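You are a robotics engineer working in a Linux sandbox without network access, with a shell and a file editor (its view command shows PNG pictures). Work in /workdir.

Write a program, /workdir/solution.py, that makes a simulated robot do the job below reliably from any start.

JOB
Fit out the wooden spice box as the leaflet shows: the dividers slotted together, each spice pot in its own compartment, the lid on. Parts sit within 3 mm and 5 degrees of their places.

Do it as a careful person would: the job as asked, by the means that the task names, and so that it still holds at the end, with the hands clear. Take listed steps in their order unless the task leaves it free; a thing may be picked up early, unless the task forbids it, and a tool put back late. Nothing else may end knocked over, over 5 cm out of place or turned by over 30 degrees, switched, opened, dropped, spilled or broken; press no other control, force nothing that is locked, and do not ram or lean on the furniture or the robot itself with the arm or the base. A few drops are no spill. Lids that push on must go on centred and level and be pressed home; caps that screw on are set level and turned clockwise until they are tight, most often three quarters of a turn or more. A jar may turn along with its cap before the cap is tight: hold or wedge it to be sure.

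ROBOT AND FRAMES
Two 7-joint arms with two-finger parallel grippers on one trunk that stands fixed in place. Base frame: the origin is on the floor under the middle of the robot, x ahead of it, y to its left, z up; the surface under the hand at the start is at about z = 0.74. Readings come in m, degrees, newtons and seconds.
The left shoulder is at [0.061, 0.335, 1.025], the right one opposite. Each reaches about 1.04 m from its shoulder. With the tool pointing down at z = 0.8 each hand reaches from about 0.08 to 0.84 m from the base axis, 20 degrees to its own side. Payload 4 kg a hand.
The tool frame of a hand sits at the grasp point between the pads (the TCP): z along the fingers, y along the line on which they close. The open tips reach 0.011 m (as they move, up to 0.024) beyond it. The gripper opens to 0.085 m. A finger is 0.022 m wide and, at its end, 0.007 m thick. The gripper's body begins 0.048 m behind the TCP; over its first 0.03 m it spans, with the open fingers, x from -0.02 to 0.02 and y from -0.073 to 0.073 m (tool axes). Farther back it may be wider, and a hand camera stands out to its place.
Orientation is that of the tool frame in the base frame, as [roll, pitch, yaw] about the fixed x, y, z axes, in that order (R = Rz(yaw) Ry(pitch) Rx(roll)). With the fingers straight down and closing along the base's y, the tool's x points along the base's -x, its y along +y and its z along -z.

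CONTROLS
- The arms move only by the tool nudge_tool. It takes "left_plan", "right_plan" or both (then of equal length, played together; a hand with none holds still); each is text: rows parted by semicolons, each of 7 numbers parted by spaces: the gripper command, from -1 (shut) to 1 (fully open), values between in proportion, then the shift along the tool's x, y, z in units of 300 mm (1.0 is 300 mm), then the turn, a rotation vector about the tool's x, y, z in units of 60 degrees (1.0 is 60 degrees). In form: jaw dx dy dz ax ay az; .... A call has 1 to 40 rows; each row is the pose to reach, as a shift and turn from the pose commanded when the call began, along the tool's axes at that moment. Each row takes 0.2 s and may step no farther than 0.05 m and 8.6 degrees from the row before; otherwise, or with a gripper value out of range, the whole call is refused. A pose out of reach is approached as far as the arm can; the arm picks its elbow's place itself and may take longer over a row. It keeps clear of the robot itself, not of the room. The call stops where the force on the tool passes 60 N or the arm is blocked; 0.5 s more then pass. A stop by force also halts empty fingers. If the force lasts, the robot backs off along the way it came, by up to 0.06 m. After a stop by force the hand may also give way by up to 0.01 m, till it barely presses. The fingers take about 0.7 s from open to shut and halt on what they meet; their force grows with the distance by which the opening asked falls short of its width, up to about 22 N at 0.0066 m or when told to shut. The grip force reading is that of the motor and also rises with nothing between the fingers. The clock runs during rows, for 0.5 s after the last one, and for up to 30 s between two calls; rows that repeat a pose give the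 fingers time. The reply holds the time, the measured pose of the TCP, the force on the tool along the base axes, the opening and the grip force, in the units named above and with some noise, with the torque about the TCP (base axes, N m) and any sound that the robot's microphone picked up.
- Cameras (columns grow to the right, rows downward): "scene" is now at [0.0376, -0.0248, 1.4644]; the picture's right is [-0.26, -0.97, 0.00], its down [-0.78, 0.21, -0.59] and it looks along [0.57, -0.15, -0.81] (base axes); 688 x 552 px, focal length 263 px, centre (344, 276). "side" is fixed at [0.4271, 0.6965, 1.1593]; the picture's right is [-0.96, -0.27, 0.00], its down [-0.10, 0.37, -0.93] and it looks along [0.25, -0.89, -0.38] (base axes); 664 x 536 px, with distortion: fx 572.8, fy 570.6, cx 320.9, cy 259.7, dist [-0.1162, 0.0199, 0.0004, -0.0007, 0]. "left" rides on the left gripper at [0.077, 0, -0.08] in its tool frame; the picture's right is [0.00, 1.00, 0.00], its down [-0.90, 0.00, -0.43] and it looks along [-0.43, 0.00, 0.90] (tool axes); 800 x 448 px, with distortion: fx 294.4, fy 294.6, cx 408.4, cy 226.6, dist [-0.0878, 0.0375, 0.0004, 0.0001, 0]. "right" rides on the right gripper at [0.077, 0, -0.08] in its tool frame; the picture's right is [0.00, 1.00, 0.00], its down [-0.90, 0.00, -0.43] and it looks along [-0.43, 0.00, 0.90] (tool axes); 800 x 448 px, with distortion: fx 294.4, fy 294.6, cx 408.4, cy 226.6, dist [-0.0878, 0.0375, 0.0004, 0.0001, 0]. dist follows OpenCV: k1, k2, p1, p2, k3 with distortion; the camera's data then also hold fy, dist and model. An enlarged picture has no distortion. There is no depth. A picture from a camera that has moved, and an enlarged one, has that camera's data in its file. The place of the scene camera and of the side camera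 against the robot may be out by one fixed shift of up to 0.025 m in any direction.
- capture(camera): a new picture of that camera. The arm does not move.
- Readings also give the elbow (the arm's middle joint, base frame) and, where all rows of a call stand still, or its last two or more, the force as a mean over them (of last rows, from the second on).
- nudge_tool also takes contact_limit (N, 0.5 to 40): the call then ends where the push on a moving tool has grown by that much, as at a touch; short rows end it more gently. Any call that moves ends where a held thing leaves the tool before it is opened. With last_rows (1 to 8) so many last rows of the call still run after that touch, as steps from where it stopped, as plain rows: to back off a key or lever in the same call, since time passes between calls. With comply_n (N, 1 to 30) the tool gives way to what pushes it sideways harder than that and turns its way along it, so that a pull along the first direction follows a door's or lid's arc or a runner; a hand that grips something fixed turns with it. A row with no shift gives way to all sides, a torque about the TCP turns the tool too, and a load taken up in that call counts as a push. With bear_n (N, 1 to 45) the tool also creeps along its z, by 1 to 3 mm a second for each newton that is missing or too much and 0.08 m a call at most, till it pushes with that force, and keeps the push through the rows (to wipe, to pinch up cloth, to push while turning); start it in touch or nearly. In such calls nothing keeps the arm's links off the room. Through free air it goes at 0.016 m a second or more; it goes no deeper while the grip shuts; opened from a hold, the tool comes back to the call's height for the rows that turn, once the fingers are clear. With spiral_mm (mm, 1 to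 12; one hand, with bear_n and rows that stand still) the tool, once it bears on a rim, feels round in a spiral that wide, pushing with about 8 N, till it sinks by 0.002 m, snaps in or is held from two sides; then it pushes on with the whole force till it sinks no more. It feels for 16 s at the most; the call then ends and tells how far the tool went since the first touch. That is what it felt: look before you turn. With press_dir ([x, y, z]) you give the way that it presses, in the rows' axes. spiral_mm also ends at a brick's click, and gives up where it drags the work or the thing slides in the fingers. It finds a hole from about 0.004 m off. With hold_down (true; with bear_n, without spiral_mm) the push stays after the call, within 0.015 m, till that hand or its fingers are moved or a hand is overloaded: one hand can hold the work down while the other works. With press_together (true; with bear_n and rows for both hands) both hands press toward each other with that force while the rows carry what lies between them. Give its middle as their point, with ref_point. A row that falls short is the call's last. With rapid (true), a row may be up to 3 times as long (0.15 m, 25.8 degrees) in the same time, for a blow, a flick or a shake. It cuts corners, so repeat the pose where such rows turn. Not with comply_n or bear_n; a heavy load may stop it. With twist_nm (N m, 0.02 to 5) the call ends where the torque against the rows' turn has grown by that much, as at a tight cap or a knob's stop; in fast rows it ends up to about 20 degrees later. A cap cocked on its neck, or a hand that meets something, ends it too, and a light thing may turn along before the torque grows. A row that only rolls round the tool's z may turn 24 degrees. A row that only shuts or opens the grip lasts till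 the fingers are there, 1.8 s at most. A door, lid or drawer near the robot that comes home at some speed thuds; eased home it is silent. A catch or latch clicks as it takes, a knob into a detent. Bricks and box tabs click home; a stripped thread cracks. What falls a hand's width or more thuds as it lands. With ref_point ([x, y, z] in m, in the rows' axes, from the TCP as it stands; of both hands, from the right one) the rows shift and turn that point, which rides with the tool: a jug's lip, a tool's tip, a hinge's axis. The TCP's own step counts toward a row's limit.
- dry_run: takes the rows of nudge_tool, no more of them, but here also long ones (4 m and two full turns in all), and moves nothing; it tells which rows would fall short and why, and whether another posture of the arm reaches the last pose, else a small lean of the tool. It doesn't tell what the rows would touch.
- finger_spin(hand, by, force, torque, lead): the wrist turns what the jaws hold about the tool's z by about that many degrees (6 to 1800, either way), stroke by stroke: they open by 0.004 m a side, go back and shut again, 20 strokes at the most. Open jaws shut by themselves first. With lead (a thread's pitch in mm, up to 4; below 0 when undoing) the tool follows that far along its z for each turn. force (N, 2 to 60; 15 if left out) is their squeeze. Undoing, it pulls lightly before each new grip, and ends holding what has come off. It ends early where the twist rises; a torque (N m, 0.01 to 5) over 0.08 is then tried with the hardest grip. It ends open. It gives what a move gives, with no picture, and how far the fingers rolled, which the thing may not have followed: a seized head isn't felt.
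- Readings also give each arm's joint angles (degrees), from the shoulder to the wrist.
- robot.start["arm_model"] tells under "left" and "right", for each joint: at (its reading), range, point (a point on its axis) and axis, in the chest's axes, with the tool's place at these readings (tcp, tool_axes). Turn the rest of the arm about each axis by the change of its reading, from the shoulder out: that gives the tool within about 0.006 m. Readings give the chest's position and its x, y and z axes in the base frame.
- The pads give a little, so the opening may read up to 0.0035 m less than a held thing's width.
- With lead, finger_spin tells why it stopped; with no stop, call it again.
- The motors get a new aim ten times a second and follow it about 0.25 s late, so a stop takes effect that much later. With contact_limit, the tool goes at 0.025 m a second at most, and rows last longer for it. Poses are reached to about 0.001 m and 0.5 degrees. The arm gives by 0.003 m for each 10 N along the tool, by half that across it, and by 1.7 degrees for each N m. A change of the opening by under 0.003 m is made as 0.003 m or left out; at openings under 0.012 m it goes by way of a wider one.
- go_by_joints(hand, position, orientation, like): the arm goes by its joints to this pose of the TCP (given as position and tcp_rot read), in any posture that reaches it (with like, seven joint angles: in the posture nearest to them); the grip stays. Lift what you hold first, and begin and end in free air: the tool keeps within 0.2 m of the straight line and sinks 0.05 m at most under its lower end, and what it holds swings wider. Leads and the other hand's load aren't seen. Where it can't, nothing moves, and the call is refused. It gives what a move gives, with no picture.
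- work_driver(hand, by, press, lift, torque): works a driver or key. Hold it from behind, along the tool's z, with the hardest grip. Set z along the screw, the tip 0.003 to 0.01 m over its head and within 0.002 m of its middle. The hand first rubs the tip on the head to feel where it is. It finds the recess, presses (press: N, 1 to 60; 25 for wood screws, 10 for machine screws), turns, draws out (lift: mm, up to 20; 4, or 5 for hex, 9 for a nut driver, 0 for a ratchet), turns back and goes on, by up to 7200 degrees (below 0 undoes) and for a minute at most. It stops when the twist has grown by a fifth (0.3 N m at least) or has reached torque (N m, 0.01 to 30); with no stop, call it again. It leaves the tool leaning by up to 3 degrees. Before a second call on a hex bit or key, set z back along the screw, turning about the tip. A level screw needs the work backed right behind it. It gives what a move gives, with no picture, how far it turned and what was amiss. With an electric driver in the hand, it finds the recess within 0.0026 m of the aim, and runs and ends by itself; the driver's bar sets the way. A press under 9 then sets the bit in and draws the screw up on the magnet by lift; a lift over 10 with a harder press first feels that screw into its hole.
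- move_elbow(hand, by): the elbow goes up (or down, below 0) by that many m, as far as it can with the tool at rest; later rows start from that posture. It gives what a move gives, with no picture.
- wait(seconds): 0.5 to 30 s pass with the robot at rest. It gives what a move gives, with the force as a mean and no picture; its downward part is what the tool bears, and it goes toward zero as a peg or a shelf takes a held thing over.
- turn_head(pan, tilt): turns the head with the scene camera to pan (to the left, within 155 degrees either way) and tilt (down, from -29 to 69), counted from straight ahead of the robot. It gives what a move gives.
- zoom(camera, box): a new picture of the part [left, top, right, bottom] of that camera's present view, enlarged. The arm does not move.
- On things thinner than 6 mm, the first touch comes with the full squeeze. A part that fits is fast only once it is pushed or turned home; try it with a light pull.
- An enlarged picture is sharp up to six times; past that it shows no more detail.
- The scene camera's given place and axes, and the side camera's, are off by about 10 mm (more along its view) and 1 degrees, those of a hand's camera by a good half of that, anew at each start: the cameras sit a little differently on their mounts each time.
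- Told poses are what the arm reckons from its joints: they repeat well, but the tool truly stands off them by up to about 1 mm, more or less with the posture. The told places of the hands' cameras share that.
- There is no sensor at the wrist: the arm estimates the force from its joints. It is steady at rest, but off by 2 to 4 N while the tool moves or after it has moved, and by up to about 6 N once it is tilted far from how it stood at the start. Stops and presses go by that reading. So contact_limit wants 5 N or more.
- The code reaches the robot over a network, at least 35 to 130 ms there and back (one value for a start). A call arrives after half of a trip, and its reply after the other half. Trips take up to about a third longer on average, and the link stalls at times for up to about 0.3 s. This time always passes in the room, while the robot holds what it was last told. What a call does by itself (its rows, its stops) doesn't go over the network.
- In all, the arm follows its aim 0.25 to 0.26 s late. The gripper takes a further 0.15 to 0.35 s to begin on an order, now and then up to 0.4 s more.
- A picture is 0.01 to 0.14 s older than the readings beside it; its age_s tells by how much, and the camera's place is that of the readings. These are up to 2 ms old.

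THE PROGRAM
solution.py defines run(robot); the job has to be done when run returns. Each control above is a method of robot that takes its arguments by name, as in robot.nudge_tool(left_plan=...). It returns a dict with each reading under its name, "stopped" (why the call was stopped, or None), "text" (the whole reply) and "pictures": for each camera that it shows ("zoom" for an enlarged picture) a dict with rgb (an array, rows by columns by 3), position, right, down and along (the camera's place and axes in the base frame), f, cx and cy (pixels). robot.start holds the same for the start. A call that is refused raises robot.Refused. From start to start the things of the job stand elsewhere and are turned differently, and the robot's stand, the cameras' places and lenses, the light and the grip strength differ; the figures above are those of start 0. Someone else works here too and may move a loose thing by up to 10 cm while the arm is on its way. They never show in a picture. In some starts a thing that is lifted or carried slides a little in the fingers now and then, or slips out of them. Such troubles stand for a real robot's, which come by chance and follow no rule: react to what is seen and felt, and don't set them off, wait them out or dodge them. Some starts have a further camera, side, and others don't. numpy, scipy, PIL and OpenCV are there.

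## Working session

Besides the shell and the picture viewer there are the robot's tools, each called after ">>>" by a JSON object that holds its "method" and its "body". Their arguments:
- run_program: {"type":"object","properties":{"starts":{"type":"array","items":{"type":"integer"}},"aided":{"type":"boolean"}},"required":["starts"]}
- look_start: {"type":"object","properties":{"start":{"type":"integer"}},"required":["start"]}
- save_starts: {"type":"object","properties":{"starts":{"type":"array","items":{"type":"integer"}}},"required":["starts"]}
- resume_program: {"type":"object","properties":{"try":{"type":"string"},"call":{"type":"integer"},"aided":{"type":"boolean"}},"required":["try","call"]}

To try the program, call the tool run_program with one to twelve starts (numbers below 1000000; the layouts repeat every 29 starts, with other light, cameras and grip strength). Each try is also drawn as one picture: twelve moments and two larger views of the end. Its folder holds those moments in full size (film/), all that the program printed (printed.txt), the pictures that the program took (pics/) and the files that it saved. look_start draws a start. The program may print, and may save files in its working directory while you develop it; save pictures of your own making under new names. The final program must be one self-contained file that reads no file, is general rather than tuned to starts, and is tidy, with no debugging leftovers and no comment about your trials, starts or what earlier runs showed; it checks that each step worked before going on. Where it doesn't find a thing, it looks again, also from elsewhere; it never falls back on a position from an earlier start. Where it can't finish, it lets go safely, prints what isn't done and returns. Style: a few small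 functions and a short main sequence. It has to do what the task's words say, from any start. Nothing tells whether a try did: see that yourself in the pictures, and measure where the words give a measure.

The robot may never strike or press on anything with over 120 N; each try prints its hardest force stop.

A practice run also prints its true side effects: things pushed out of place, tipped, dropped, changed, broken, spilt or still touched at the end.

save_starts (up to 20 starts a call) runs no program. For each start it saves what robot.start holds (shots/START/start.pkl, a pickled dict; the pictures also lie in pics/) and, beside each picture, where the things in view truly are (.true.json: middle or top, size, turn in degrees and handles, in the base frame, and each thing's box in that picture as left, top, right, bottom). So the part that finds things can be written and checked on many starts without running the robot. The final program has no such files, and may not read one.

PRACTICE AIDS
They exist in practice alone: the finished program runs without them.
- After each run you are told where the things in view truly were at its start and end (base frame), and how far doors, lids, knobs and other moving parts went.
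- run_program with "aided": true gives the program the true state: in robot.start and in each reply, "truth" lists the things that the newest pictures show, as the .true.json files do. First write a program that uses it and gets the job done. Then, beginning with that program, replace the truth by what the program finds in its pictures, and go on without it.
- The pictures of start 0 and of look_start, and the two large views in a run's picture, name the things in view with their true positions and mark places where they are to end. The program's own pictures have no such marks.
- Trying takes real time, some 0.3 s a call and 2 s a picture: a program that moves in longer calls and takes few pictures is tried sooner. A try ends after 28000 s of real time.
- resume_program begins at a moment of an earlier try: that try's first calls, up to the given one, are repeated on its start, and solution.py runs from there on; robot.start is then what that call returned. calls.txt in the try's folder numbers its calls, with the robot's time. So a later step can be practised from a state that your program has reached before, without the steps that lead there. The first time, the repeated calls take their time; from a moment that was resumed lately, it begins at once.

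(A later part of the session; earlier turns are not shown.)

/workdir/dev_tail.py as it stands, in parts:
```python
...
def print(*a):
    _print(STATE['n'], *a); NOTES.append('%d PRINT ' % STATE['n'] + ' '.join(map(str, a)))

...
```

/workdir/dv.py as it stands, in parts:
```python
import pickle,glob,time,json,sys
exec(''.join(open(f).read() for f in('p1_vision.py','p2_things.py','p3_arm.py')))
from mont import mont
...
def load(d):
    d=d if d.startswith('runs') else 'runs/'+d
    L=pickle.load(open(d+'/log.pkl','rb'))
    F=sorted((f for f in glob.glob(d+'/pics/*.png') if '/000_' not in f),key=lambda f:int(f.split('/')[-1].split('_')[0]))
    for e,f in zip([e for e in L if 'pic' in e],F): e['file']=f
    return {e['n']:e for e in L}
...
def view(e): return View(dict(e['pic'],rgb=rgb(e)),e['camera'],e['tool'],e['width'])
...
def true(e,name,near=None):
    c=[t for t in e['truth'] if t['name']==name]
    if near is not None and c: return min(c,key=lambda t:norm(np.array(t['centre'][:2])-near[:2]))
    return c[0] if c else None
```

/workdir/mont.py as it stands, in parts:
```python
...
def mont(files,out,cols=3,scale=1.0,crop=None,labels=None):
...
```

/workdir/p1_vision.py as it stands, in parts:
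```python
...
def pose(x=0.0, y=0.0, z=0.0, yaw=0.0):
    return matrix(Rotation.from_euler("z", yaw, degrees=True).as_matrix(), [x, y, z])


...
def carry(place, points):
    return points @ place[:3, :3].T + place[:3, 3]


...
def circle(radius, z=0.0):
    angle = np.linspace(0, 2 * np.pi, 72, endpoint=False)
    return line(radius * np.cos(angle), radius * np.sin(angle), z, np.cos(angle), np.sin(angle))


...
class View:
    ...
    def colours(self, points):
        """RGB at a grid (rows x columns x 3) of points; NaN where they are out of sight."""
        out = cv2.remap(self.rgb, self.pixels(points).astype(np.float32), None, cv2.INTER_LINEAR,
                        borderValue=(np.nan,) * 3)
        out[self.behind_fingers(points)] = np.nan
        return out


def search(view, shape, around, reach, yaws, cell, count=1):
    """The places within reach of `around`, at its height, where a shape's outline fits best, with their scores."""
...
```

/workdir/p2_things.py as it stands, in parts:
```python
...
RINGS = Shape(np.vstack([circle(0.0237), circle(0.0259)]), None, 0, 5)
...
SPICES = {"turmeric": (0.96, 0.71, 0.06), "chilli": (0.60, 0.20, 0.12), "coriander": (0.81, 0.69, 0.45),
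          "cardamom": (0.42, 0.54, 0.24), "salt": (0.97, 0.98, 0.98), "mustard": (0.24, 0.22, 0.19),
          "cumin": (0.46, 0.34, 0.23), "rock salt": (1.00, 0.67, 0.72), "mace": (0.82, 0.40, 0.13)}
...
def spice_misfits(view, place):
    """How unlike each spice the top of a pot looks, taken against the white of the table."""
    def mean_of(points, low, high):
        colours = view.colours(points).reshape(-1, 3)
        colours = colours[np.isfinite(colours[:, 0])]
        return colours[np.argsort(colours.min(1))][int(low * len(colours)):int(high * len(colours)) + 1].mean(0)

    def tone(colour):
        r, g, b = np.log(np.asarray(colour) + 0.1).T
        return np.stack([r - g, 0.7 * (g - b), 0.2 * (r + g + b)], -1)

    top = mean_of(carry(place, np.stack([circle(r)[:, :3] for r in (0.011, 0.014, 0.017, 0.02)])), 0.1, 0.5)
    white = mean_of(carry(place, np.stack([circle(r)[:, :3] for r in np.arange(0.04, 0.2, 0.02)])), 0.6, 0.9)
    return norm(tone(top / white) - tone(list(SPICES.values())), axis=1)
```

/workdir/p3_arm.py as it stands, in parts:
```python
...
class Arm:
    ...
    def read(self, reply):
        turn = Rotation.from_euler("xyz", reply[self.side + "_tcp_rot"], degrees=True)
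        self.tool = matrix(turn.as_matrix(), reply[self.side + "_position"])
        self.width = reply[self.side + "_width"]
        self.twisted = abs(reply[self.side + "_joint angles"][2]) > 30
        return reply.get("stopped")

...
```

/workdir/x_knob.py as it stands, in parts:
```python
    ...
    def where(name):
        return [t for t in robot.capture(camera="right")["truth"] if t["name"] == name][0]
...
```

```bash
cd /workdir && ls runs/002_start1/pics runs/004_start0/pics | head -60; cat mont.py; cat exp1.py | head -60
```

```text
runs/002_start1/pics:
000_left.json
000_left.png
000_right.json
000_right.png
000_scene.json
000_scene.png
000_side.json
000_side.png

runs/004_start0/pics:
000_left.json
000_left.png
000_right.json
000_right.png
000_scene.json
000_scene.png
000_side.json
000_side.png
001_zoom.json
001_zoom.png
002_zoom.json
002_zoom.png
003_zoom.json
003_zoom.png
004_zoom.json
004_zoom.png
005_zoom.json
005_zoom.png
006_zoom.json
006_zoom.png
007_zoom.json
007_zoom.png
008_zoom.json
008_zoom.png
009_zoom.json
009_zoom.png
import cv2,numpy as np,sys
def mont(files,out,cols=3,scale=1.0,crop=None,labels=None):
    ims=[]
    for i,f in enumerate(files):
        im=cv2.imread(f) if isinstance(f,str) else f.copy()
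        if crop: im=im[crop[1]:crop[3],crop[0]:crop[2]]
        if scale!=1: im=cv2.resize(im,None,fx=scale,fy=scale,interpolation=cv2.INTER_AREA if scale<1 else cv2.INTER_CUBIC)
        im=im.copy()
        cv2.putText(im,str(labels[i]) if labels else str(i),(3,16),0,0.55,(0,255,255),2)
        ims.append(im)
    h=max(i.shape[0] for i in ims);w=max(i.shape[1] for i in ims)
    rows=(len(ims)+cols-1)//cols
    M=np.zeros((h*rows,w*cols,3),np.uint8)
    for i,im in enumerate(ims):
        M[i//cols*h:i//cols*h+im.shape[0],i%cols*w:i%cols*w+im.shape[1]]=im
    cv2.imwrite(out,M)
if __name__=='__main__':
    mont(sys.argv[4:],sys.argv[1],int(sys.argv[2]),float(sys.argv[3]),labels=[f.split('/')[-1][:-4] for f in sys.argv[4:]])
import pickle, numpy as np
from scipy.spatial.transform import Rotation as Rot
def frame(heading, lean):
    h, t = np.radians(heading), np.radians(lean)
    x = np.array([np.cos(t)*np.cos(h), np.cos(t)*np.sin(h), np.sin(t)])
    z = np.array([np.sin(t)*np.cos(h), np.sin(t)*np.sin(h), -np.cos(t)])
    return np.column_stack([x, np.cross(z, x), z])
LOG=[]
class Arm:
    def __init__(s,r,side): s.r,s.side=r,side; s.take(r.start,'start')
    def take(s,rep,tag):
        s.p=np.array(rep[s.side+'_position']); s.R=Rot.from_euler('xyz',rep[s.side+'_tcp_rot'],degrees=True).as_matrix()
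        LOG.append(dict(tag=tag,side=s.side,rep={k:v for k,v in rep.items() if k not in('pictures','truth')})); return rep
    def go(s,p,R,tag='go',step=0.04,rep=2,**kw):
        d=s.R.T@(p-s.p); a=Rot.from_matrix(s.R.T@R).as_rotvec(degrees=True)
        n=int(max(np.linalg.norm(d)/step,np.linalg.norm(a)/7.5))+1
        rows=[' '.join(f'{v:.5f}' for v in [-0.3,*(d*min(k/n,1)/.3),*(a*min(k/n,1)/60)]) for k in range(1,n+1+rep)]
        s.take(s.r.nudge_tool(**{s.side+'_plan':';'.join(rows)},**kw),tag); LOG[-1].update(p=p,R=R)
    def tip(s,t,h,l,**k):
        R=frame(h,l); s.go(np.array(t)-0.0235*R[:,2],R,**k)
def run(robot):
    try: job(robot)
    finally: pickle.dump(LOG,open('log.pkl','wb'))
def job(robot):
    L,R=Arm(robot,'left'),Arm(robot,'right')
    eul=lambda h,l:Rot.from_matrix(frame(h,l)).as_euler('xyz',degrees=True).tolist()
    for A,p,like in((L,[0.45,0.35,1.05],[0,0,0,110,0,50,0]),(R,[0.45,-0.25,1.05],[0,0,0,110,0,50,0])):
        try: A.take(robot.go_by_joints(hand=A.side,position=p,orientation=eul(0,25),like=like),'joints'); print(A.side,A.p,LOG[-1]['rep'][A.side+'_joint angles'],LOG[-1]['rep']['time'])
        except robot.Refused as e: print('refused',e); return
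    for t in([0.5,-0.4,0.87],[0.7,-0.42,0.87],[0.85,-0.38,0.89],[0.55,-0.15,0.88],[0.35,-0.3,0.87]):
        for h in(0,-20,-40,-60,-85):
            l=33
            W=np.array(t)-0.333*frame(h,l)[:,2]; d=np.linalg.norm(W-[.061,-.335,1.025])
            if 0.3<d<0.715: R.tip(t,h,l,tag='sw')
    R.tip([0.7,-0.4,0.9],0,30,tag='sw')
    R.take(robot.move_elbow(hand='right',by=0.1),'elbow')
    R.tip([0.7,-0.4,0.89],0,30,tag='after'); R.tip([0.7,-0.4,0.86],0,30,tag='after'); R.tip([0.7,-0.4,0.9],0,30,tag='after',step=0.005)
    R.tip([0.45,-0.28,1.05],0,25)
    rng=np.random.default_rng(0)
    for h in(-90,0)*3:
        t=np.array([0.62,0,0.89])+rng.uniform(-.05,.05,3)*[1,1,0]
        L.tip(t+[0,0,.02],h,30,tag='far')
        for k in range(4): L.tip(t,h,30,tag='fine',rep=1)
        L.go(L.p-[0,0,0.004],L.R,tag='d4',step=0.002,rep=0,contact_limit=8)
        L.go(L.p-[0,0,0.004],L.R,tag='d4',step=0.002,rep=0,contact_limit=8)
        L.go(L.p-[0,0,0.015],L.R,tag='d15',step=0.004,rep=0,contact_limit=8)
```

```bash
cd /workdir && python3 mont.py v/a.png 3 0.6 runs/004_start0/pics/00[1-9]_zoom.png; python3 -c "
import cv2;print(cv2.imread('runs/004_start0/pics/001_zoom.png').shape, cv2.imread('v/a.png').shape)"
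```

```text
(552, 688, 3) (993, 1440, 3)
```

View /workdir/v/a.png

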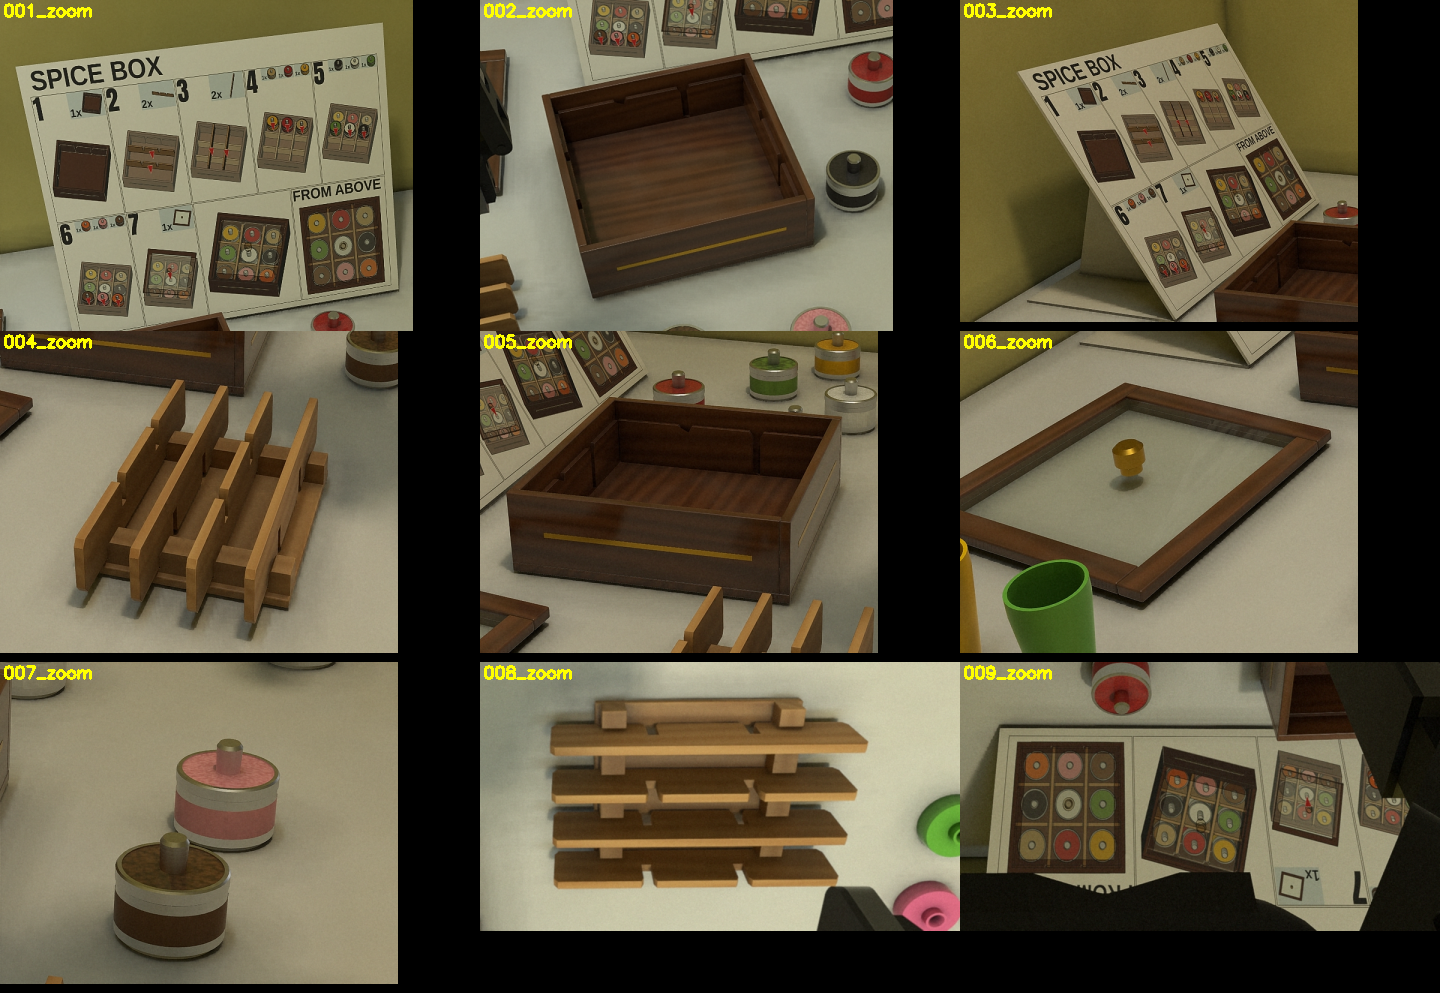

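```bash
cd /workdir && python3 - <<'E'
from dv import *
import os
ims=[];lab=[]
for s in (0,3,12,19,28,23,26,8):
    for cam in ('side','scene'):
        f=f'shots/{s}/pics/000_{cam}'
        if not os.path.exists(f+'.png'): continue
        d=json.load(open(f+'.true.json'));d=d if isinstance(d,list) else d.get('things',d)
        b=[t for t in d if t['name']=='spice box']
        if not b: continue
        b=b[0];k=[k for k in b if 'box' in k][0];l,t,r,bb=[int(x) for x in b[k]]
        im=cv2.imread(f+'.png')[max(t-5,0):bb+5,max(l-5,0):r+5]
        sc=360/im.shape[1]
        im=cv2.resize(im,None,fx=sc,fy=sc,interpolation=cv2.INTER_CUBIC)
        im=np.clip(255*(im/255.)**0.6,0,255).astype(np.uint8)
        ims.append(im[:330]);lab.append(f"{s} {cam} {b['yaw']}")
mont(ims,'v/a.png',4,1,labels=lab)
E
```

```text
(no output)
```

View /workdir/v/a.png

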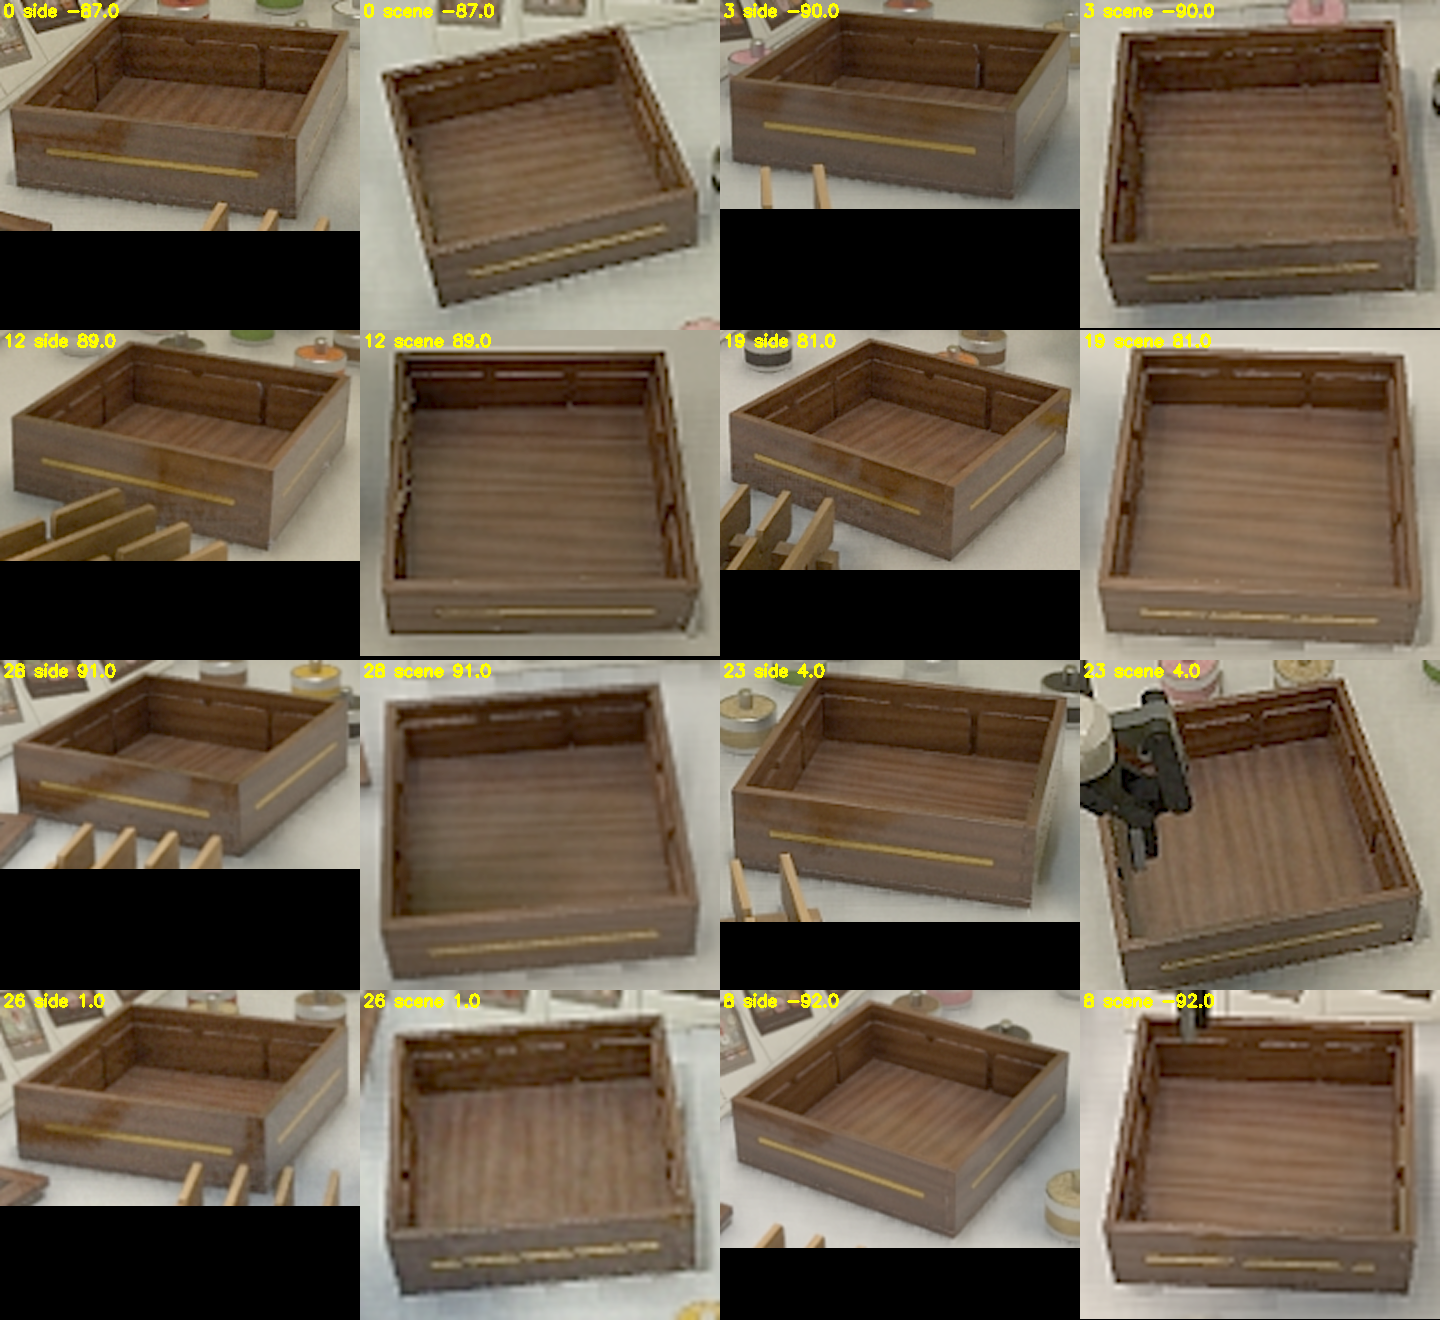

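```bash
cd /workdir && cat > t_col2.py <<'E'
from dv import *
from multiprocessing import Pool
import warnings; warnings.simplefilter('ignore')
def job(d):
    L=load(d);out=[]
    for n,e in L.items():
        if 'pic' in e and 'find_pots' in e['tag'] and 'file' in e:
            v=view(e)
            for t in e['truth']:
                if t['name'].endswith(' pot') and t['tilt']<3:
                    P=pose(t['centre'][0],t['centre'][1],t['foot_top_z'][0]+0.0367)
                    (p,s),=search(v,RINGS,P,0.005,[0],0.001)
                    if s<0.3: continue
                    top=v.colours(carry(p,np.stack([circle(r)[:,:3] for r in (0.011,0.014,0.017,0.02)])))
                    white=v.colours(carry(p,np.stack([circle(r)[:,:3] for r in np.arange(0.04,0.2,0.02)])))
                    out.append(dict(run=d,n=n,name=t['name'][:-4],score=s,top=top,white=white,inside=t['foot_top_z'][0]>0.745,p=p[:3,3],eye=v.camera[:3,3]))
    return out
runs=[d for d in sorted(glob.glob('runs/01[1-4]_*')) if glob.glob(d+'/log.pkl')]
with Pool(8) as P: R=sum(P.map(job,runs),[])
pickle.dump(R,open('col2.pkl','wb'));print(len(R),len(runs))
E
nproc; time python3 t_col2.py
```

```text
2
5266 28
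real	0m18.412s
user	0m34.349s
sys	0m1.002s
```

```bash
cd /workdir && cat > t_col3.py <<'E'
from dv import *
import warnings; warnings.simplefilter('ignore')
R=pickle.load(open('col2.pkl','rb'))
def mean_of(c,low,high):
    c=c.reshape(-1,3);c=c[np.isfinite(c[:,0])]
    return c[np.argsort(c.min(1))][int(low*len(c)):int(high*len(c))+1].mean(0)
names=list(SPICES)
Y=np.array([names.index(r['name']) for r in R]);ins=np.array([r['inside'] for r in R]);S=np.array([r['score'] for r in R])
run=np.array([r['run'] for r in R])
W=np.array([mean_of(r['white'],.6,.9) for r in R])
for lo,hi in((.1,.5),(.05,.3),(0.0,0.2)):
  T=np.array([mean_of(r['top'],lo,hi) for r in R])
  X=T/W
  if lo==.1:
    for k,n in enumerate(names):
        for i in (0,1):
            m=(Y==k)&(ins==i);print(n,i,m.sum(),np.median(X[m],0).round(2),X[m].std(0).round(2),SPICES[n])
  for off in(.1,.2,.35,.6):
    for wb in (.15,.2,.3):
      def tone(c):
        r,g,b=np.log(np.asarray(c)+off).T
        return np.stack([r-g,.7*(g-b),wb*(r+g+b)],-1)*(0.5+off)/0.6
      ref=np.array([np.median(X[Y==k],0) for k in range(9)])
      D=norm(tone(X)[:,None]-tone(ref),axis=2)
      own=D[np.arange(len(Y)),Y]
      print(lo,hi,off,wb,'acc %.4f'%(D.argmin(1)==Y).mean(),'own',np.percentile(own,[50,90,99,100]).round(2))
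E
python3 t_col3.py
```

```text
turmeric 0 130 [0.99 0.74 0.15] [0.1  0.07 0.06] (0.96, 0.71, 0.06)
turmeric 1 419 [1.   0.78 0.23] [0.16 0.17 0.07] (0.96, 0.71, 0.06)
chilli 0 156 [0.75 0.26 0.2 ] [0.06 0.03 0.03] (0.6, 0.2, 0.12)
chilli 1 435 [0.85 0.33 0.29] [0.12 0.06 0.08] (0.6, 0.2, 0.12)
coriander 0 162 [0.81 0.68 0.46] [0.08 0.06 0.05] (0.81, 0.69, 0.45)
coriander 1 451 [0.77 0.68 0.47] [0.1  0.11 0.1 ] (0.81, 0.69, 0.45)
cardamom 0 205 [0.44 0.56 0.26] [0.03 0.04 0.03] (0.42, 0.54, 0.24)
cardamom 1 413 [0.5  0.65 0.38] [0.07 0.14 0.12] (0.42, 0.54, 0.24)
salt 0 305 [1.   1.01 1.02] [0.08 0.08 0.09] (0.97, 0.98, 0.98)
salt 1 311 [1.23 1.32 1.44] [0.13 0.18 0.29] (0.97, 0.98, 0.98)
mustard 0 531 [0.28 0.27 0.24] [0.05 0.05 0.06] (0.24, 0.22, 0.19)
mustard 1 104 [0.3  0.29 0.25] [0.03 0.03 0.03] (0.24, 0.22, 0.19)
cumin 0 482 [0.49 0.37 0.26] [0.04 0.03 0.03] (0.46, 0.34, 0.23)
cumin 1 76 [0.47 0.38 0.29] [0.05 0.07 0.08] (0.46, 0.34, 0.23)
rock salt 0 523 [1.   0.67 0.71] [0.06 0.05 0.07] (1.0, 0.67, 0.72)
rock salt 1 83 [1.04 0.71 0.76] [0.14 0.14 0.21] (1.0, 0.67, 0.72)
mace 0 398 [0.92 0.45 0.18] [0.09 0.04 0.05] (0.82, 0.4, 0.13)
mace 1 82 [0.89 0.45 0.22] [0.07 0.04 0.03] (0.82, 0.4, 0.13)
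0.1 0.5 0.1 0.15 acc 0.9837 own [0.05 0.17 0.32 0.63]
0.1 0.5 0.1 0.2 acc 0.9806 own [0.06 0.2  0.35 0.64]
0.1 0.5 0.1 0.3 acc 0.9742 own [0.07 0.25 0.46 0.68]
0.1 0.5 0.2 0.15 acc 0.9850 own [0.05 0.16 0.3  0.49]
0.1 0.5 0.2 0.2 acc 0.9808 own [0.06 0.19 0.34 0.5 ]
0.1 0.5 0.2 0.3 acc 0.9746 own [0.07 0.25 0.45 0.62]
0.1 0.5 0.35 0.15 acc 0.9865 own [0.05 0.16 0.31 0.43]
0.1 0.5 0.35 0.2 acc 0.9831 own [0.06 0.19 0.35 0.5 ]
0.1 0.5 0.35 0.3 acc 0.9747 own [0.07 0.25 0.49 0.64]
0.1 0.5 0.6 0.15 acc 0.9873 own [0.05 0.17 0.34 0.46]
0.1 0.5 0.6 0.2 acc 0.9837 own [0.06 0.2  0.39 0.53]
0.1 0.5 0.6 0.3 acc 0.9736 own [0.07 0.26 0.52 0.67]
0.05 0.3 0.1 0.15 acc 0.9875 own [0.06 0.17 0.32 0.67]
0.05 0.3 0.1 0.2 acc 0.9844 own [0.07 0.2  0.35 0.68]
0.05 0.3 0.1 0.3 acc 0.9753 own [0.08 0.25 0.44 0.71]
0.05 0.3 0.2 0.15 acc 0.9901 own [0.06 0.16 0.29 0.5 ]
0.05 0.3 0.2 0.2 acc 0.9859 own [0.06 0.19 0.33 0.51]
0.05 0.3 0.2 0.3 acc 0.9766 own [0.08 0.25 0.42 0.61]
0.05 0.3 0.35 0.15 acc 0.9901 own [0.06 0.16 0.29 0.43]
0.05 0.3 0.35 0.2 acc 0.9867 own [0.06 0.19 0.33 0.49]
0.05 0.3 0.35 0.3 acc 0.9776 own [0.08 0.25 0.43 0.63]
0.05 0.3 0.6 0.15 acc 0.9916 own [0.05 0.16 0.31 0.45]
0.05 0.3 0.6 0.2 acc 0.9888 own [0.06 0.19 0.35 0.51]
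0.05 0.3 0.6 0.3 acc 0.9778 own [0.08 0.25 0.47 0.65]
0.0 0.2 0.1 0.15 acc 0.9897 own [0.06 0.17 0.33 0.69]
0.0 0.2 0.1 0.2 acc 0.9839 own [0.07 0.19 0.36 0.7 ]
0.0 0.2 0.1 0.3 acc 0.9704 own [0.09 0.24 0.45 0.73]
0.0 0.2 0.2 0.15 acc 0.9897 own [0.06 0.16 0.3  0.52]
0.0 0.2 0.2 0.2 acc 0.9837 own [0.07 0.18 0.33 0.52]
0.0 0.2 0.2 0.3 acc 0.9713 own [0.08 0.24 0.42 0.6 ]
0.0 0.2 0.35 0.15 acc 0.9880 own [0.06 0.16 0.27 0.42]
0.0 0.2 0.35 0.2 acc 0.9818 own [0.06 0.18 0.32 0.48]
0.0 0.2 0.35 0.3 acc 0.9709 own [0.08 0.24 0.41 0.61]
0.0 0.2 0.6 0.15 acc 0.9873 own [0.06 0.17 0.28 0.45]
0.0 0.2 0.6 0.2 acc 0.9823 own [0.06 0.19 0.33 0.5 ]
0.0 0.2 0.6 0.3 acc 0.9681 own [0.08 0.25 0.43 0.64]
```

```bash
cd /workdir && sed -i 's/np.arange(0.04,0.2,0.02)/np.arange(0.04,0.33,0.02)/' t_col2.py && python3 t_col2.py && cat > t_col3.py <<'E'
from dv import *
import warnings; warnings.simplefilter('ignore')
R=pickle.load(open('col2.pkl','rb'))
def mean_of(c,low,high):
    c=c.reshape(-1,3);c=c[np.isfinite(c[:,0])]
    return c[np.argsort(c.min(1))][int(low*len(c)):int(high*len(c))+1].mean(0)
names=list(SPICES)
Y=np.array([names.index(r['name']) for r in R]);ins=np.array([r['inside'] for r in R]);S=np.array([r['score'] for r in R])
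T=np.array([mean_of(r['top'],.05,.3) for r in R])
for nr in (8,11,15):
 for lo,hi in((.6,.9),(.75,.9),(.8,.95)):
  W=np.array([mean_of(r['white'][:nr],lo,hi) for r in R])
  X=T/W
  for off,wb,wg in((.35,.15,.7),(.35,.1,.7),(.35,.15,1),(.6,.12,1)):
      def tone(c):
        r,g,b=np.log(np.asarray(c)+off).T
        return np.stack([r-g,wg*(g-b),wb*(r+g+b)],-1)*(0.5+off)/0.6
      ref=np.array([np.median(X[Y==k],0) for k in range(9)])
      D=norm(tone(X)[:,None]-tone(ref),axis=2)
      own=D[np.arange(len(Y)),Y]
      print(nr,lo,hi,off,wb,wg,'errors',(D.argmin(1)!=Y).sum(),'own',np.percentile(own,[50,90,99,100]).round(2))
E
python3 t_col3.py
```

```text
5266 28
8 0.6 0.9 0.35 0.15 0.7 errors 52 own [0.06 0.16 0.29 0.43]
8 0.6 0.9 0.35 0.1 0.7 errors 30 own [0.05 0.14 0.25 0.4 ]
8 0.6 0.9 0.35 0.15 1 errors 41 own [0.06 0.18 0.33 0.57]
8 0.6 0.9 0.6 0.12 1 errors 27 own [0.06 0.17 0.33 0.49]
8 0.75 0.9 0.35 0.15 0.7 errors 42 own [0.04 0.13 0.26 0.39]
8 0.75 0.9 0.35 0.1 0.7 errors 28 own [0.04 0.11 0.24 0.39]
8 0.75 0.9 0.35 0.15 1 errors 23 own [0.05 0.15 0.32 0.56]
8 0.75 0.9 0.6 0.12 1 errors 20 own [0.05 0.14 0.3  0.47]
8 0.8 0.95 0.35 0.15 0.7 errors 36 own [0.04 0.11 0.24 0.4 ]
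8 0.8 0.95 0.35 0.1 0.7 errors 25 own [0.04 0.1  0.22 0.39]
8 0.8 0.95 0.35 0.15 1 errors 26 own [0.05 0.13 0.28 0.56]
8 0.8 0.95 0.6 0.12 1 errors 18 own [0.04 0.12 0.26 0.48]
11 0.6 0.9 0.35 0.15 0.7 errors 46 own [0.04 0.13 0.25 0.39]
11 0.6 0.9 0.35 0.1 0.7 errors 26 own [0.04 0.11 0.24 0.39]
11 0.6 0.9 0.35 0.15 1 errors 21 own [0.05 0.14 0.29 0.56]
11 0.6 0.9 0.6 0.12 1 errors 15 own [0.05 0.13 0.27 0.46]
11 0.75 0.9 0.35 0.15 0.7 errors 37 own [0.04 0.11 0.24 0.39]
11 0.75 0.9 0.35 0.1 0.7 errors 24 own [0.04 0.09 0.22 0.39]
11 0.75 0.9 0.35 0.15 1 errors 18 own [0.05 0.12 0.27 0.55]
11 0.75 0.9 0.6 0.12 1 errors 12 own [0.04 0.11 0.26 0.47]
11 0.8 0.95 0.35 0.15 0.7 errors 31 own [0.04 0.1  0.23 0.39]
11 0.8 0.95 0.35 0.1 0.7 errors 20 own [0.03 0.09 0.22 0.39]
11 0.8 0.95 0.35 0.15 1 errors 19 own [0.05 0.12 0.26 0.56]
11 0.8 0.95 0.6 0.12 1 errors 11 own [0.04 0.11 0.25 0.47]
15 0.6 0.9 0.35 0.15 0.7 errors 31 own [0.04 0.11 0.23 0.39]
15 0.6 0.9 0.35 0.1 0.7 errors 20 own [0.04 0.09 0.22 0.39]
15 0.6 0.9 0.35 0.15 1 errors 22 own [0.05 0.12 0.26 0.55]
15 0.6 0.9 0.6 0.12 1 errors 13 own [0.04 0.12 0.25 0.46]
15 0.75 0.9 0.35 0.15 0.7 errors 27 own [0.04 0.1  0.23 0.39]
15 0.75 0.9 0.35 0.1 0.7 errors 15 own [0.03 0.09 0.22 0.39]
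15 0.75 0.9 0.35 0.15 1 errors 20 own [0.05 0.12 0.26 0.56]
15 0.75 0.9 0.6 0.12 1 errors 8 own [0.04 0.11 0.26 0.47]
15 0.8 0.95 0.35 0.15 0.7 errors 26 own [0.04 0.1  0.23 0.39]
15 0.8 0.95 0.35 0.1 0.7 errors 19 own [0.03 0.09 0.22 0.39]
15 0.8 0.95 0.35 0.15 1 errors 21 own [0.05 0.12 0.26 0.55]
15 0.8 0.95 0.6 0.12 1 errors 11 own [0.04 0.11 0.25 0.47]
```

```bash
cd /workdir && cat > t_slip.py <<'E'
from dv import *
import sys
for d in sorted(glob.glob('runs/0*')):
    if not glob.glob(d+'/log.pkl') or d<'runs/'+sys.argv[1]: continue
    L=load(d);ns=sorted(L)
    for n in ns:
        e=L[n];st=e['rep'].get('stopped')
        if st and 'as was asked' not in st:
            side='left' if 'left_plan' in e['kw'] else 'right'
            p=L[n-1]['rep']
            rows=len(e['kw'].get(side+'_plan','').split(';'))
            # time of grip
            g=max(m for m in ns if m<n and 'pick/set_fingers' in L[m]['tag']) if any(m<n and 'pick/set_fingers' in L[m]['tag'] for m in ns) else n
            print(d[5:],n,e['tag'].split('/')[-3:],'w%.3f'%p[side+'_width'],'from',np.round(p[side+'_position'],3),'to',np.round(e['rep'][side+'_position'],3),'dt %.1f rows %d since grip %.1f'%(e['rep']['time']-p['time'],rows,e['rep']['time']-L[g]['rep']['time']),st[:40])
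E
python3 t_slip.py 007
```

```text
Traceback (most recent call last):
  File "/workdir/t_slip.py", line 5, in <module>
    L=load(d);ns=sorted(L)
  File "/workdir/dv.py", line 11, in load
    return {e['n']:e for e in L}
            ~^^^^^
KeyError: 'n'
```

```bash
cd /workdir && python3 t_slip.py 011
```

```text
Traceback (most recent call last):
  File "/workdir/t_slip.py", line 14, in <module>
    print(d[5:],n,e['tag'].split('/')[-3:],'w%.3f'%p[side+'_width'],'from',np.round(p[side+'_position'],3),'to',np.round(e['rep'][side+'_position'],3),'dt %.1f rows %d since grip %.1f'%(e['rep']['time']-p['time'],rows,e['rep']['time']-L[g]['rep']['time']),st[:40])
                                                   ~^^^^^^^^^^^^^^^
KeyError: 'right_width'
```

```bash
cd /workdir && sed -i "s/p=L\[n-1\]\['rep'\]/p=[L[m]['rep'] for m in ns if m<n and side+'_width' in L[m]['rep']][-1]/" t_slip.py && python3 t_slip.py 011; grep -h "slipped out" runs/01*/printed.txt | sort | uniq -c
```

```text
011_start5 304 ['put', 'travel', 'move'] w0.013 from [ 0.789 -0.057  0.804] to [ 0.789 -0.057  0.888] dt 1.9 rows 7 since grip 1.9 stopped in row 7 (right hand): the held 
011_start5 336 ['put', 'travel', 'move'] w0.013 from [ 0.79  -0.069  0.805] to [ 0.789 -0.068  0.888] dt 1.8 rows 7 since grip 1.8 stopped in row 7 (right hand): the held 
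012_start0 230 ['put', 'travel', 'move'] w0.013 from [ 0.664 -0.489  0.804] to [ 0.665 -0.488  0.887] dt 1.9 rows 7 since grip 1.9 stopped in row 7 (right hand): the held 
012_start0 310 ['put', 'travel', 'move'] w0.014 from [ 0.454 -0.432  0.887] to [ 0.602 -0.288  0.886] dt 1.7 rows 13 since grip 3.6 stopped in row 6 (right hand): the held 
012_start0 591 ['park', 'travel', 'move'] w0.026 from [ 0.605 -0.142  0.9  ] to [ 0.434 -0.275  1.049] dt 3.2 rows 10 since grip 20.1 stopped in row 9 (right hand): the arm w
012_start16 177 ['put', 'travel', 'move'] w0.013 from [ 0.76  -0.389  0.887] to [ 0.676 -0.071  0.886] dt 2.3 rows 13 since grip 5.5 stopped in row 9 (right hand): the held 
012_start16 284 ['find_pots', 'travel', 'move'] w0.085 from [ 0.391 -0.178  1.022] to [ 0.388 -0.281  1.026] dt 2.5 rows 6 since grip 136.3 stopped in row 5 (right hand): the arm w
012_start16 285 ['inspect', 'travel', 'move'] w0.085 from [ 0.388 -0.281  1.026] to [ 0.595 -0.331  0.967] dt 2.8 rows 12 since grip 139.1 stopped in row 7 (right hand): the arm w
012_start16 286 ['park', 'travel', 'move'] w0.026 from [ 0.595 -0.331  0.967] to [ 0.48  -0.309  1.033] dt 1.6 rows 8 since grip 140.7 stopped in row 6 (right hand): the arm w
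012_start17 389 ['find_pots', 'travel', 'move'] w0.085 from [ 0.39  -0.178  1.021] to [ 0.39  -0.293  1.022] dt 1.6 rows 6 since grip 165.0 stopped in row 5 (right hand): the arm w
012_start20 384 ['find_pots', 'travel', 'move'] w0.085 from [ 0.39  -0.179  1.021] to [ 0.388 -0.276  1.023] dt 2.6 rows 6 since grip 139.1 stopped in row 5 (right hand): the arm w
012_start20 385 ['inspect', 'travel', 'move'] w0.085 from [ 0.388 -0.276  1.023] to [ 0.53  -0.358  0.93 ] dt 2.7 rows 8 since grip 141.8 stopped in row 7 (right hand): the arm w
012_start20 386 ['inspect', 'travel', 'move'] w0.026 from [ 0.53  -0.358  0.93 ] to [ 0.542 -0.364  0.916] dt 1.9 rows 3 since grip 143.7 stopped in row 2 (right hand): the arm w
012_start20 395 ['find_pots', 'travel', 'move'] w0.085 from [ 0.389 -0.178  1.021] to [ 0.39  -0.262  1.021] dt 1.7 rows 6 since grip 154.9 stopped in row 4 (right hand): the arm w
012_start20 396 ['park', 'travel', 'move'] w0.085 from [ 0.39  -0.262  1.021] to [ 0.391 -0.263  1.032] dt 1.8 rows 4 since grip 156.7 stopped in row 2 (right hand): the arm w
012_start21 464 ['find_pots', 'travel', 'move'] w0.085 from [ 0.389 -0.178  1.02 ] to [ 0.388 -0.211  1.021] dt 2.0 rows 6 since grip 136.2 stopped in row 3 (right hand): the arm w
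012_start21 467 ['park', 'travel', 'move'] w0.026 from [ 0.655 -0.036  0.9  ] to [ 0.498 -0.197  1.009] dt 2.2 rows 12 since grip 141.2 stopped in row 8 (right hand): the arm w
012_start23 384 ['find_pots', 'travel', 'move'] w0.085 from [ 0.39  -0.178  1.021] to [ 0.39  -0.315  1.022] dt 1.7 rows 6 since grip 154.1 stopped in row 5 (right hand): the arm w
012_start23 393 ['find_pots', 'travel', 'move'] w0.085 from [ 0.39  -0.178  1.021] to [ 0.39  -0.298  1.021] dt 1.6 rows 6 since grip 165.0 stopped in row 5 (right hand): the arm w
012_start23 394 ['park', 'travel', 'move'] w0.085 from [ 0.39  -0.298  1.021] to [ 0.395 -0.294  1.04 ] dt 1.9 rows 5 since grip 166.9 stopped in row 3 (right hand): the arm w
012_start26 381 ['find_pots', 'travel', 'move'] w0.085 from [ 0.551 -0.295  1.02 ] to [ 0.602 -0.291  1.026] dt 2.1 rows 7 since grip 136.4 stopped in row 3 (right hand): the arm w
012_start26 388 ['find_pots', 'travel', 'move'] w0.085 from [ 0.41  -0.004  1.022] to [ 0.391 -0.164  1.02 ] dt 1.9 rows 7 since grip 146.3 stopped in row 6 (right hand): the arm w
012_start26 395 ['find_pots', 'travel', 'move'] w0.085 from [ 0.41  -0.003  1.021] to [ 0.391 -0.163  1.021] dt 1.9 rows 7 since grip 155.0 stopped in row 6 (right hand): the arm w
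012_start26 396 ['park', 'travel', 'move'] w0.085 from [ 0.391 -0.163  1.021] to [ 0.389 -0.162  1.024] dt 1.7 rows 6 since grip 156.7 stopped in row 2 (right hand): the arm w
012_start6 475 ['park', 'travel', 'move'] w0.026 from [ 0.381 -0.127  0.9  ] to [ 0.393 -0.211  0.993] dt 1.6 rows 9 since grip 4.7 stopped in row 6 (right hand): the arm w
014_start0 327 ['put', 'travel', 'move'] w0.014 from [ 0.79  -0.306  0.805] to [ 0.79  -0.306  0.883] dt 1.5 rows 7 since grip 1.5 stopped in row 5 (right hand): the held 
014_start0 550 ['put', 'travel', 'move'] w0.013 from [ 0.576 -0.475  0.804] to [ 0.577 -0.476  0.887] dt 1.6 rows 7 since grip 1.6 stopped in row 6 (right hand): the held 
014_start0 568 ['put', 'travel', 'move'] w0.013 from [ 0.57  -0.472  0.804] to [ 0.571 -0.472  0.862] dt 1.7 rows 7 since grip 1.7 stopped in row 4 (right hand): the held 
014_start16 326 ['put', 'travel', 'move'] w0.013 from [ 0.467 -0.463  0.804] to [ 0.467 -0.463  0.887] dt 1.7 rows 7 since grip 1.7 stopped in row 7 (right hand): the held 
014_start20 232 ['put', 'travel', 'move'] w0.013 from [ 0.398 -0.257  0.804] to [ 0.398 -0.257  0.887] dt 1.8 rows 7 since grip 1.8 stopped in row 7 (right hand): the held 
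014_start20 393 ['put', 'travel', 'move'] w0.013 from [0.359 0.034 0.887] to [ 0.46  -0.046  0.886] dt 1.4 rows 8 since grip 3.5 stopped in row 4 (right hand): the held 
014_start3 441 ['put', 'travel', 'move'] w0.022 from [0.885 0.314 0.782] to [0.885 0.315 0.861] dt 3.5 rows 7 since grip 3.5 stopped in row 5 (left hand): the held t
```

```bash
cd /workdir && python3 - <<'E'
import re,glob
for d in sorted(glob.glob('runs/01[1-4]*/notes.txt')):
    out=[]
    for l in open(d):
        if ' seat ' in l:
            a=re.findall(r'\[([^\]]*)\]',l);p=[float(x) for x in a[0].split()];e=[float(x) for x in a[1].split()]
            nm=l.split('~')[1].split()[0] if '~' in l else '?'
            if abs(p[2]-0.787)<0.02 and 'pot' in l: out.append('%.1f'%e[2])
        if 'trouble' in l: out.append('<'+('OUT' if 'left the' in l or 'held' in l else 'slid' if 'slid' in l else 'x')+'>')
        if ' hold ' in l:
            a=re.findall(r'\[([^\]]*)\]',l);e=[float(x) for x in a[1].split()]
            if max(abs(x) for x in e[:3])>1.5: out.append('h%.1f/%.1f/%.1f'%tuple(e[:3]))
    print(d[5:-10],' '.join(out))
E
```

```text
011_start1 -0.2 0.4 -0.0 -0.4 0.1 0.3 0.2 0.3
011_start11 h-4.8/-0.0/0.0 <slid> h-2.0/-0.0/0.0 <slid> <slid> h-2.3/-0.0/0.0 <slid>
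011_start20 <slid> h-2.5/0.2/-0.0 <slid> <slid> <x>
011_start5 -0.1 0.5 1.0 -0.9 0.1 <OUT> <OUT> -0.6 -0.4 -0.3 0.3 h-2.1/2.6/0.4 <x>
012_start0 <slid> <slid> <OUT> 0.5 -0.0 <OUT> -0.4 -1.7 -0.2 -0.4 0.3 0.2 0.1 -0.9
012_start11 0.2 -2.5 0.5 0.0 -0.4 -0.2 0.1 0.4 0.2 0.2 -0.4 0.1 0.0 -0.7
012_start14 h-2.1/0.2/-0.0 <slid> -0.4 -0.7 -1.2 -0.1 -2.4 -0.5 -0.1 -0.6 -0.2
012_start16 <OUT>
012_start17 -1.6 -0.5 -0.8 -1.2
012_start20 -0.1 -0.1 0.6 -0.5 -0.7
012_start21 <slid> <x> -0.6 -0.4 0.1 -0.5 -0.4
012_start23 -0.6 -0.3 -0.1 -0.2
012_start26 <x> -0.1 -0.3 -0.4 -0.4
012_start28 
012_start6 -0.6 -0.3 -0.3 -0.1
012_start8 -0.3 -0.5 -0.8 -0.3
014_start0 h-3.5/0.2/0.0 <slid> h2.4/0.2/0.0 <slid> h4.4/-0.2/-0.0 <slid> h-2.8/0.2/0.0 <slid> 0.3 -0.4 <OUT> 0.5 0.8 -0.4 -0.1 -0.7 -0.1 -0.3 <OUT> <OUT> -1.2 -0.2
014_start16 h2.5/-0.1/-0.0 <slid> <x> -0.4 0.0 -0.5 -1.2 <OUT> -0.3 -0.2 -0.6 0.1 -0.1
014_start17 <slid> -1.4 -0.5 -0.5 -0.4 -0.8 -0.1 -0.6 -0.5 -0.2
014_start20 <slid> -0.0 <OUT> -0.7 -0.1 -0.5 -0.3 -0.7 -0.7 <OUT> -0.4
014_start21 h2.5/-0.1/0.0 <slid> h2.3/0.0/-0.0 <slid> -0.5 -0.0 0.4 -0.1 0.2 -0.7 -0.1 -0.3
014_start23 -0.4 0.1 -0.4 0.2 -0.5 -0.1 -0.4 0.0 0.3
014_start26 -0.3 -0.3 -0.1 -0.1 -0.3 -0.2 -0.6 -0.2 -0.3 -0.3
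014_start28 -0.6 -0.4 -0.1 -0.6 -0.6 -0.2 -0.1 -0.4
014_start3 <slid> <slid> -0.5 -0.1 -0.2 -0.6 0.0 -0.1 -0.3 -0.2 -0.2 <OUT> h-0.8/-0.2/-4.8
014_start6 -0.5 -0.1 0.2 -0.2 -0.1 -0.5 -0.3 -0.1 -0.4
014_start7 -0.3 -0.1 0.3 0.3 -0.3 -0.1 -0.0 -0.5
014_start8 <slid> -0.7 -0.5 -0.3 -0.8 -0.3 -0.4 -0.3 -0.6 -0.4
```

```bash
cd /workdir && python3 - <<'E'
s=open('p2_things.py').read()
s=s.replace("r, g, b = np.log(np.asarray(colour) + 0.1).T\n        return np.stack([r - g, 0.7 * (g - b), 0.2 * (r + g + b)], -1)","r, g, b = 2 * np.log(np.asarray(colour) + 0.6).T\n        return np.stack([r - g, g - b, 0.12 * (r + g + b)], -1)")
s=s.replace("0.02)])), 0.1, 0.5)","0.02)])), 0.05, 0.3)").replace("np.arange(0.04, 0.2, 0.02)])), 0.6, 0.9)","np.arange(0.04, 0.33, 0.02)])), 0.75, 0.9)")
open('p2_things.py','w').write(s)
E
cat > t_col4.py <<'E'
from dv import *
import warnings; warnings.simplefilter('ignore')
R=pickle.load(open('col2.pkl','rb'))
def mean_of(c,low,high):
    c=c.reshape(-1,3);c=c[np.isfinite(c[:,0])]
    return c[np.argsort(c.min(1))][int(low*len(c)):int(high*len(c))+1].mean(0)
names=list(SPICES)
Y=np.array([names.index(r['name']) for r in R]);ins=np.array([r['inside'] for r in R]);S=np.array([r['score'] for r in R])
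X=np.array([mean_of(r['top'],.05,.3)/mean_of(r['white'],.75,.9) for r in R])
ref=np.array([np.median(X[Y==k],0) for k in range(9)]).round(2)
print(dict(zip(names,map(tuple,ref.tolist()))))
def tone(colour):
    r, g, b = 2 * np.log(np.asarray(colour) + 0.6).T
    return np.stack([r - g, g - b, 0.12 * (r + g + b)], -1)
print(norm(tone(ref)[:,None]-tone(ref),axis=2).round(2))
D=norm(tone(X)[:,None]-tone(ref),axis=2);own=D[np.arange(len(Y)),Y]
for i in np.where((D.argmin(1)!=Y)|(own>.38))[0]: print(R[i]['run'],R[i]['n'],R[i]['name'],names[D[i].argmin()],own[i].round(2),D[i].min().round(2),S[i].round(2),ins[i],X[i].round(2))
E
python3 t_col4.py
```

```text
{'turmeric': (0.8899999856948853, 0.6600000262260437, 0.17000000178813934), 'chilli': (0.7099999785423279, 0.25, 0.20999999344348907), 'coriander': (0.6800000071525574, 0.5799999833106995, 0.38999998569488525), 'cardamom': (0.4099999964237213, 0.5299999713897705, 0.25999999046325684), 'salt': (0.949999988079071, 0.949999988079071, 0.949999988079071), 'mustard': (0.27000001072883606, 0.25, 0.2199999988079071), 'cumin': (0.46000000834465027, 0.3499999940395355, 0.23999999463558197), 'rock salt': (0.9300000071525574, 0.6399999856948853, 0.6700000166893005), 'mace': (0.8799999952316284, 0.4300000071525574, 0.18000000715255737)}
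[[0.   1.04 0.66 0.72 1.06 0.98 0.76 1.04 0.58]
 [1.04 0.   0.76 1.18 0.93 0.82 0.66 0.52 0.49]
 [0.66 0.76 0.   0.45 0.44 0.37 0.18 0.49 0.6 ]
 [0.72 1.18 0.45 0.   0.67 0.56 0.54 0.9  0.95]
 [1.06 0.93 0.44 0.67 0.   0.44 0.48 0.44 0.95]
 [0.98 0.82 0.37 0.56 0.44 0.   0.26 0.51 0.85]
 [0.76 0.66 0.18 0.54 0.48 0.26 0.   0.44 0.6 ]
 [1.04 0.52 0.49 0.9  0.44 0.51 0.44 0.   0.7 ]
 [0.58 0.49 0.6  0.95 0.95 0.85 0.6  0.7  0.  ]]
runs/012_start17 162 salt coriander 0.28 0.21 0.36 False [0.61 0.59 0.49]
runs/012_start20 295 coriander cumin 0.11 0.11 0.83 True [0.5  0.42 0.27]
runs/012_start20 337 coriander cumin 0.12 0.11 0.83 True [0.48 0.41 0.26]
runs/012_start20 351 turmeric coriander 0.34 0.33 0.84 True [0.92 0.71 0.35]
runs/012_start20 390 turmeric coriander 0.35 0.32 0.84 True [0.92 0.71 0.35]
runs/012_start20 390 coriander cumin 0.13 0.11 0.82 True [0.47 0.4  0.26]
runs/012_start6 166 turmeric turmeric 0.47 0.47 0.96 False [0.99 0.74 0.05]
runs/014_start0 263 turmeric turmeric 0.53 0.53 0.75 False [0.98 0.71 0.02]
runs/014_start0 363 chilli cumin 0.38 0.31 0.91 False [0.49 0.24 0.14]
runs/014_start0 596 mace cumin 0.32 0.29 0.31 True [0.59 0.35 0.17]
runs/014_start17 195 salt coriander 0.27 0.22 0.37 False [0.63 0.61 0.51]
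runs/014_start17 197 chilli mace 0.35 0.34 0.63 False [0.45 0.18 0.07]
runs/014_start20 399 coriander cumin 0.11 0.11 0.78 True [0.49 0.41 0.26]
runs/014_start20 430 coriander cumin 0.11 0.11 0.76 True [0.49 0.41 0.26]
runs/014_start6 164 turmeric turmeric 0.48 0.48 0.96 False [1.   0.75 0.05]
runs/014_start7 154 chilli cumin 0.35 0.33 0.89 False [0.49 0.23 0.15]
runs/014_start7 345 coriander cumin 0.17 0.13 0.95 True [0.41 0.35 0.21]
runs/014_start8 195 mustard cumin 0.2 0.2 0.31 False [0.28 0.25 0.14]
```

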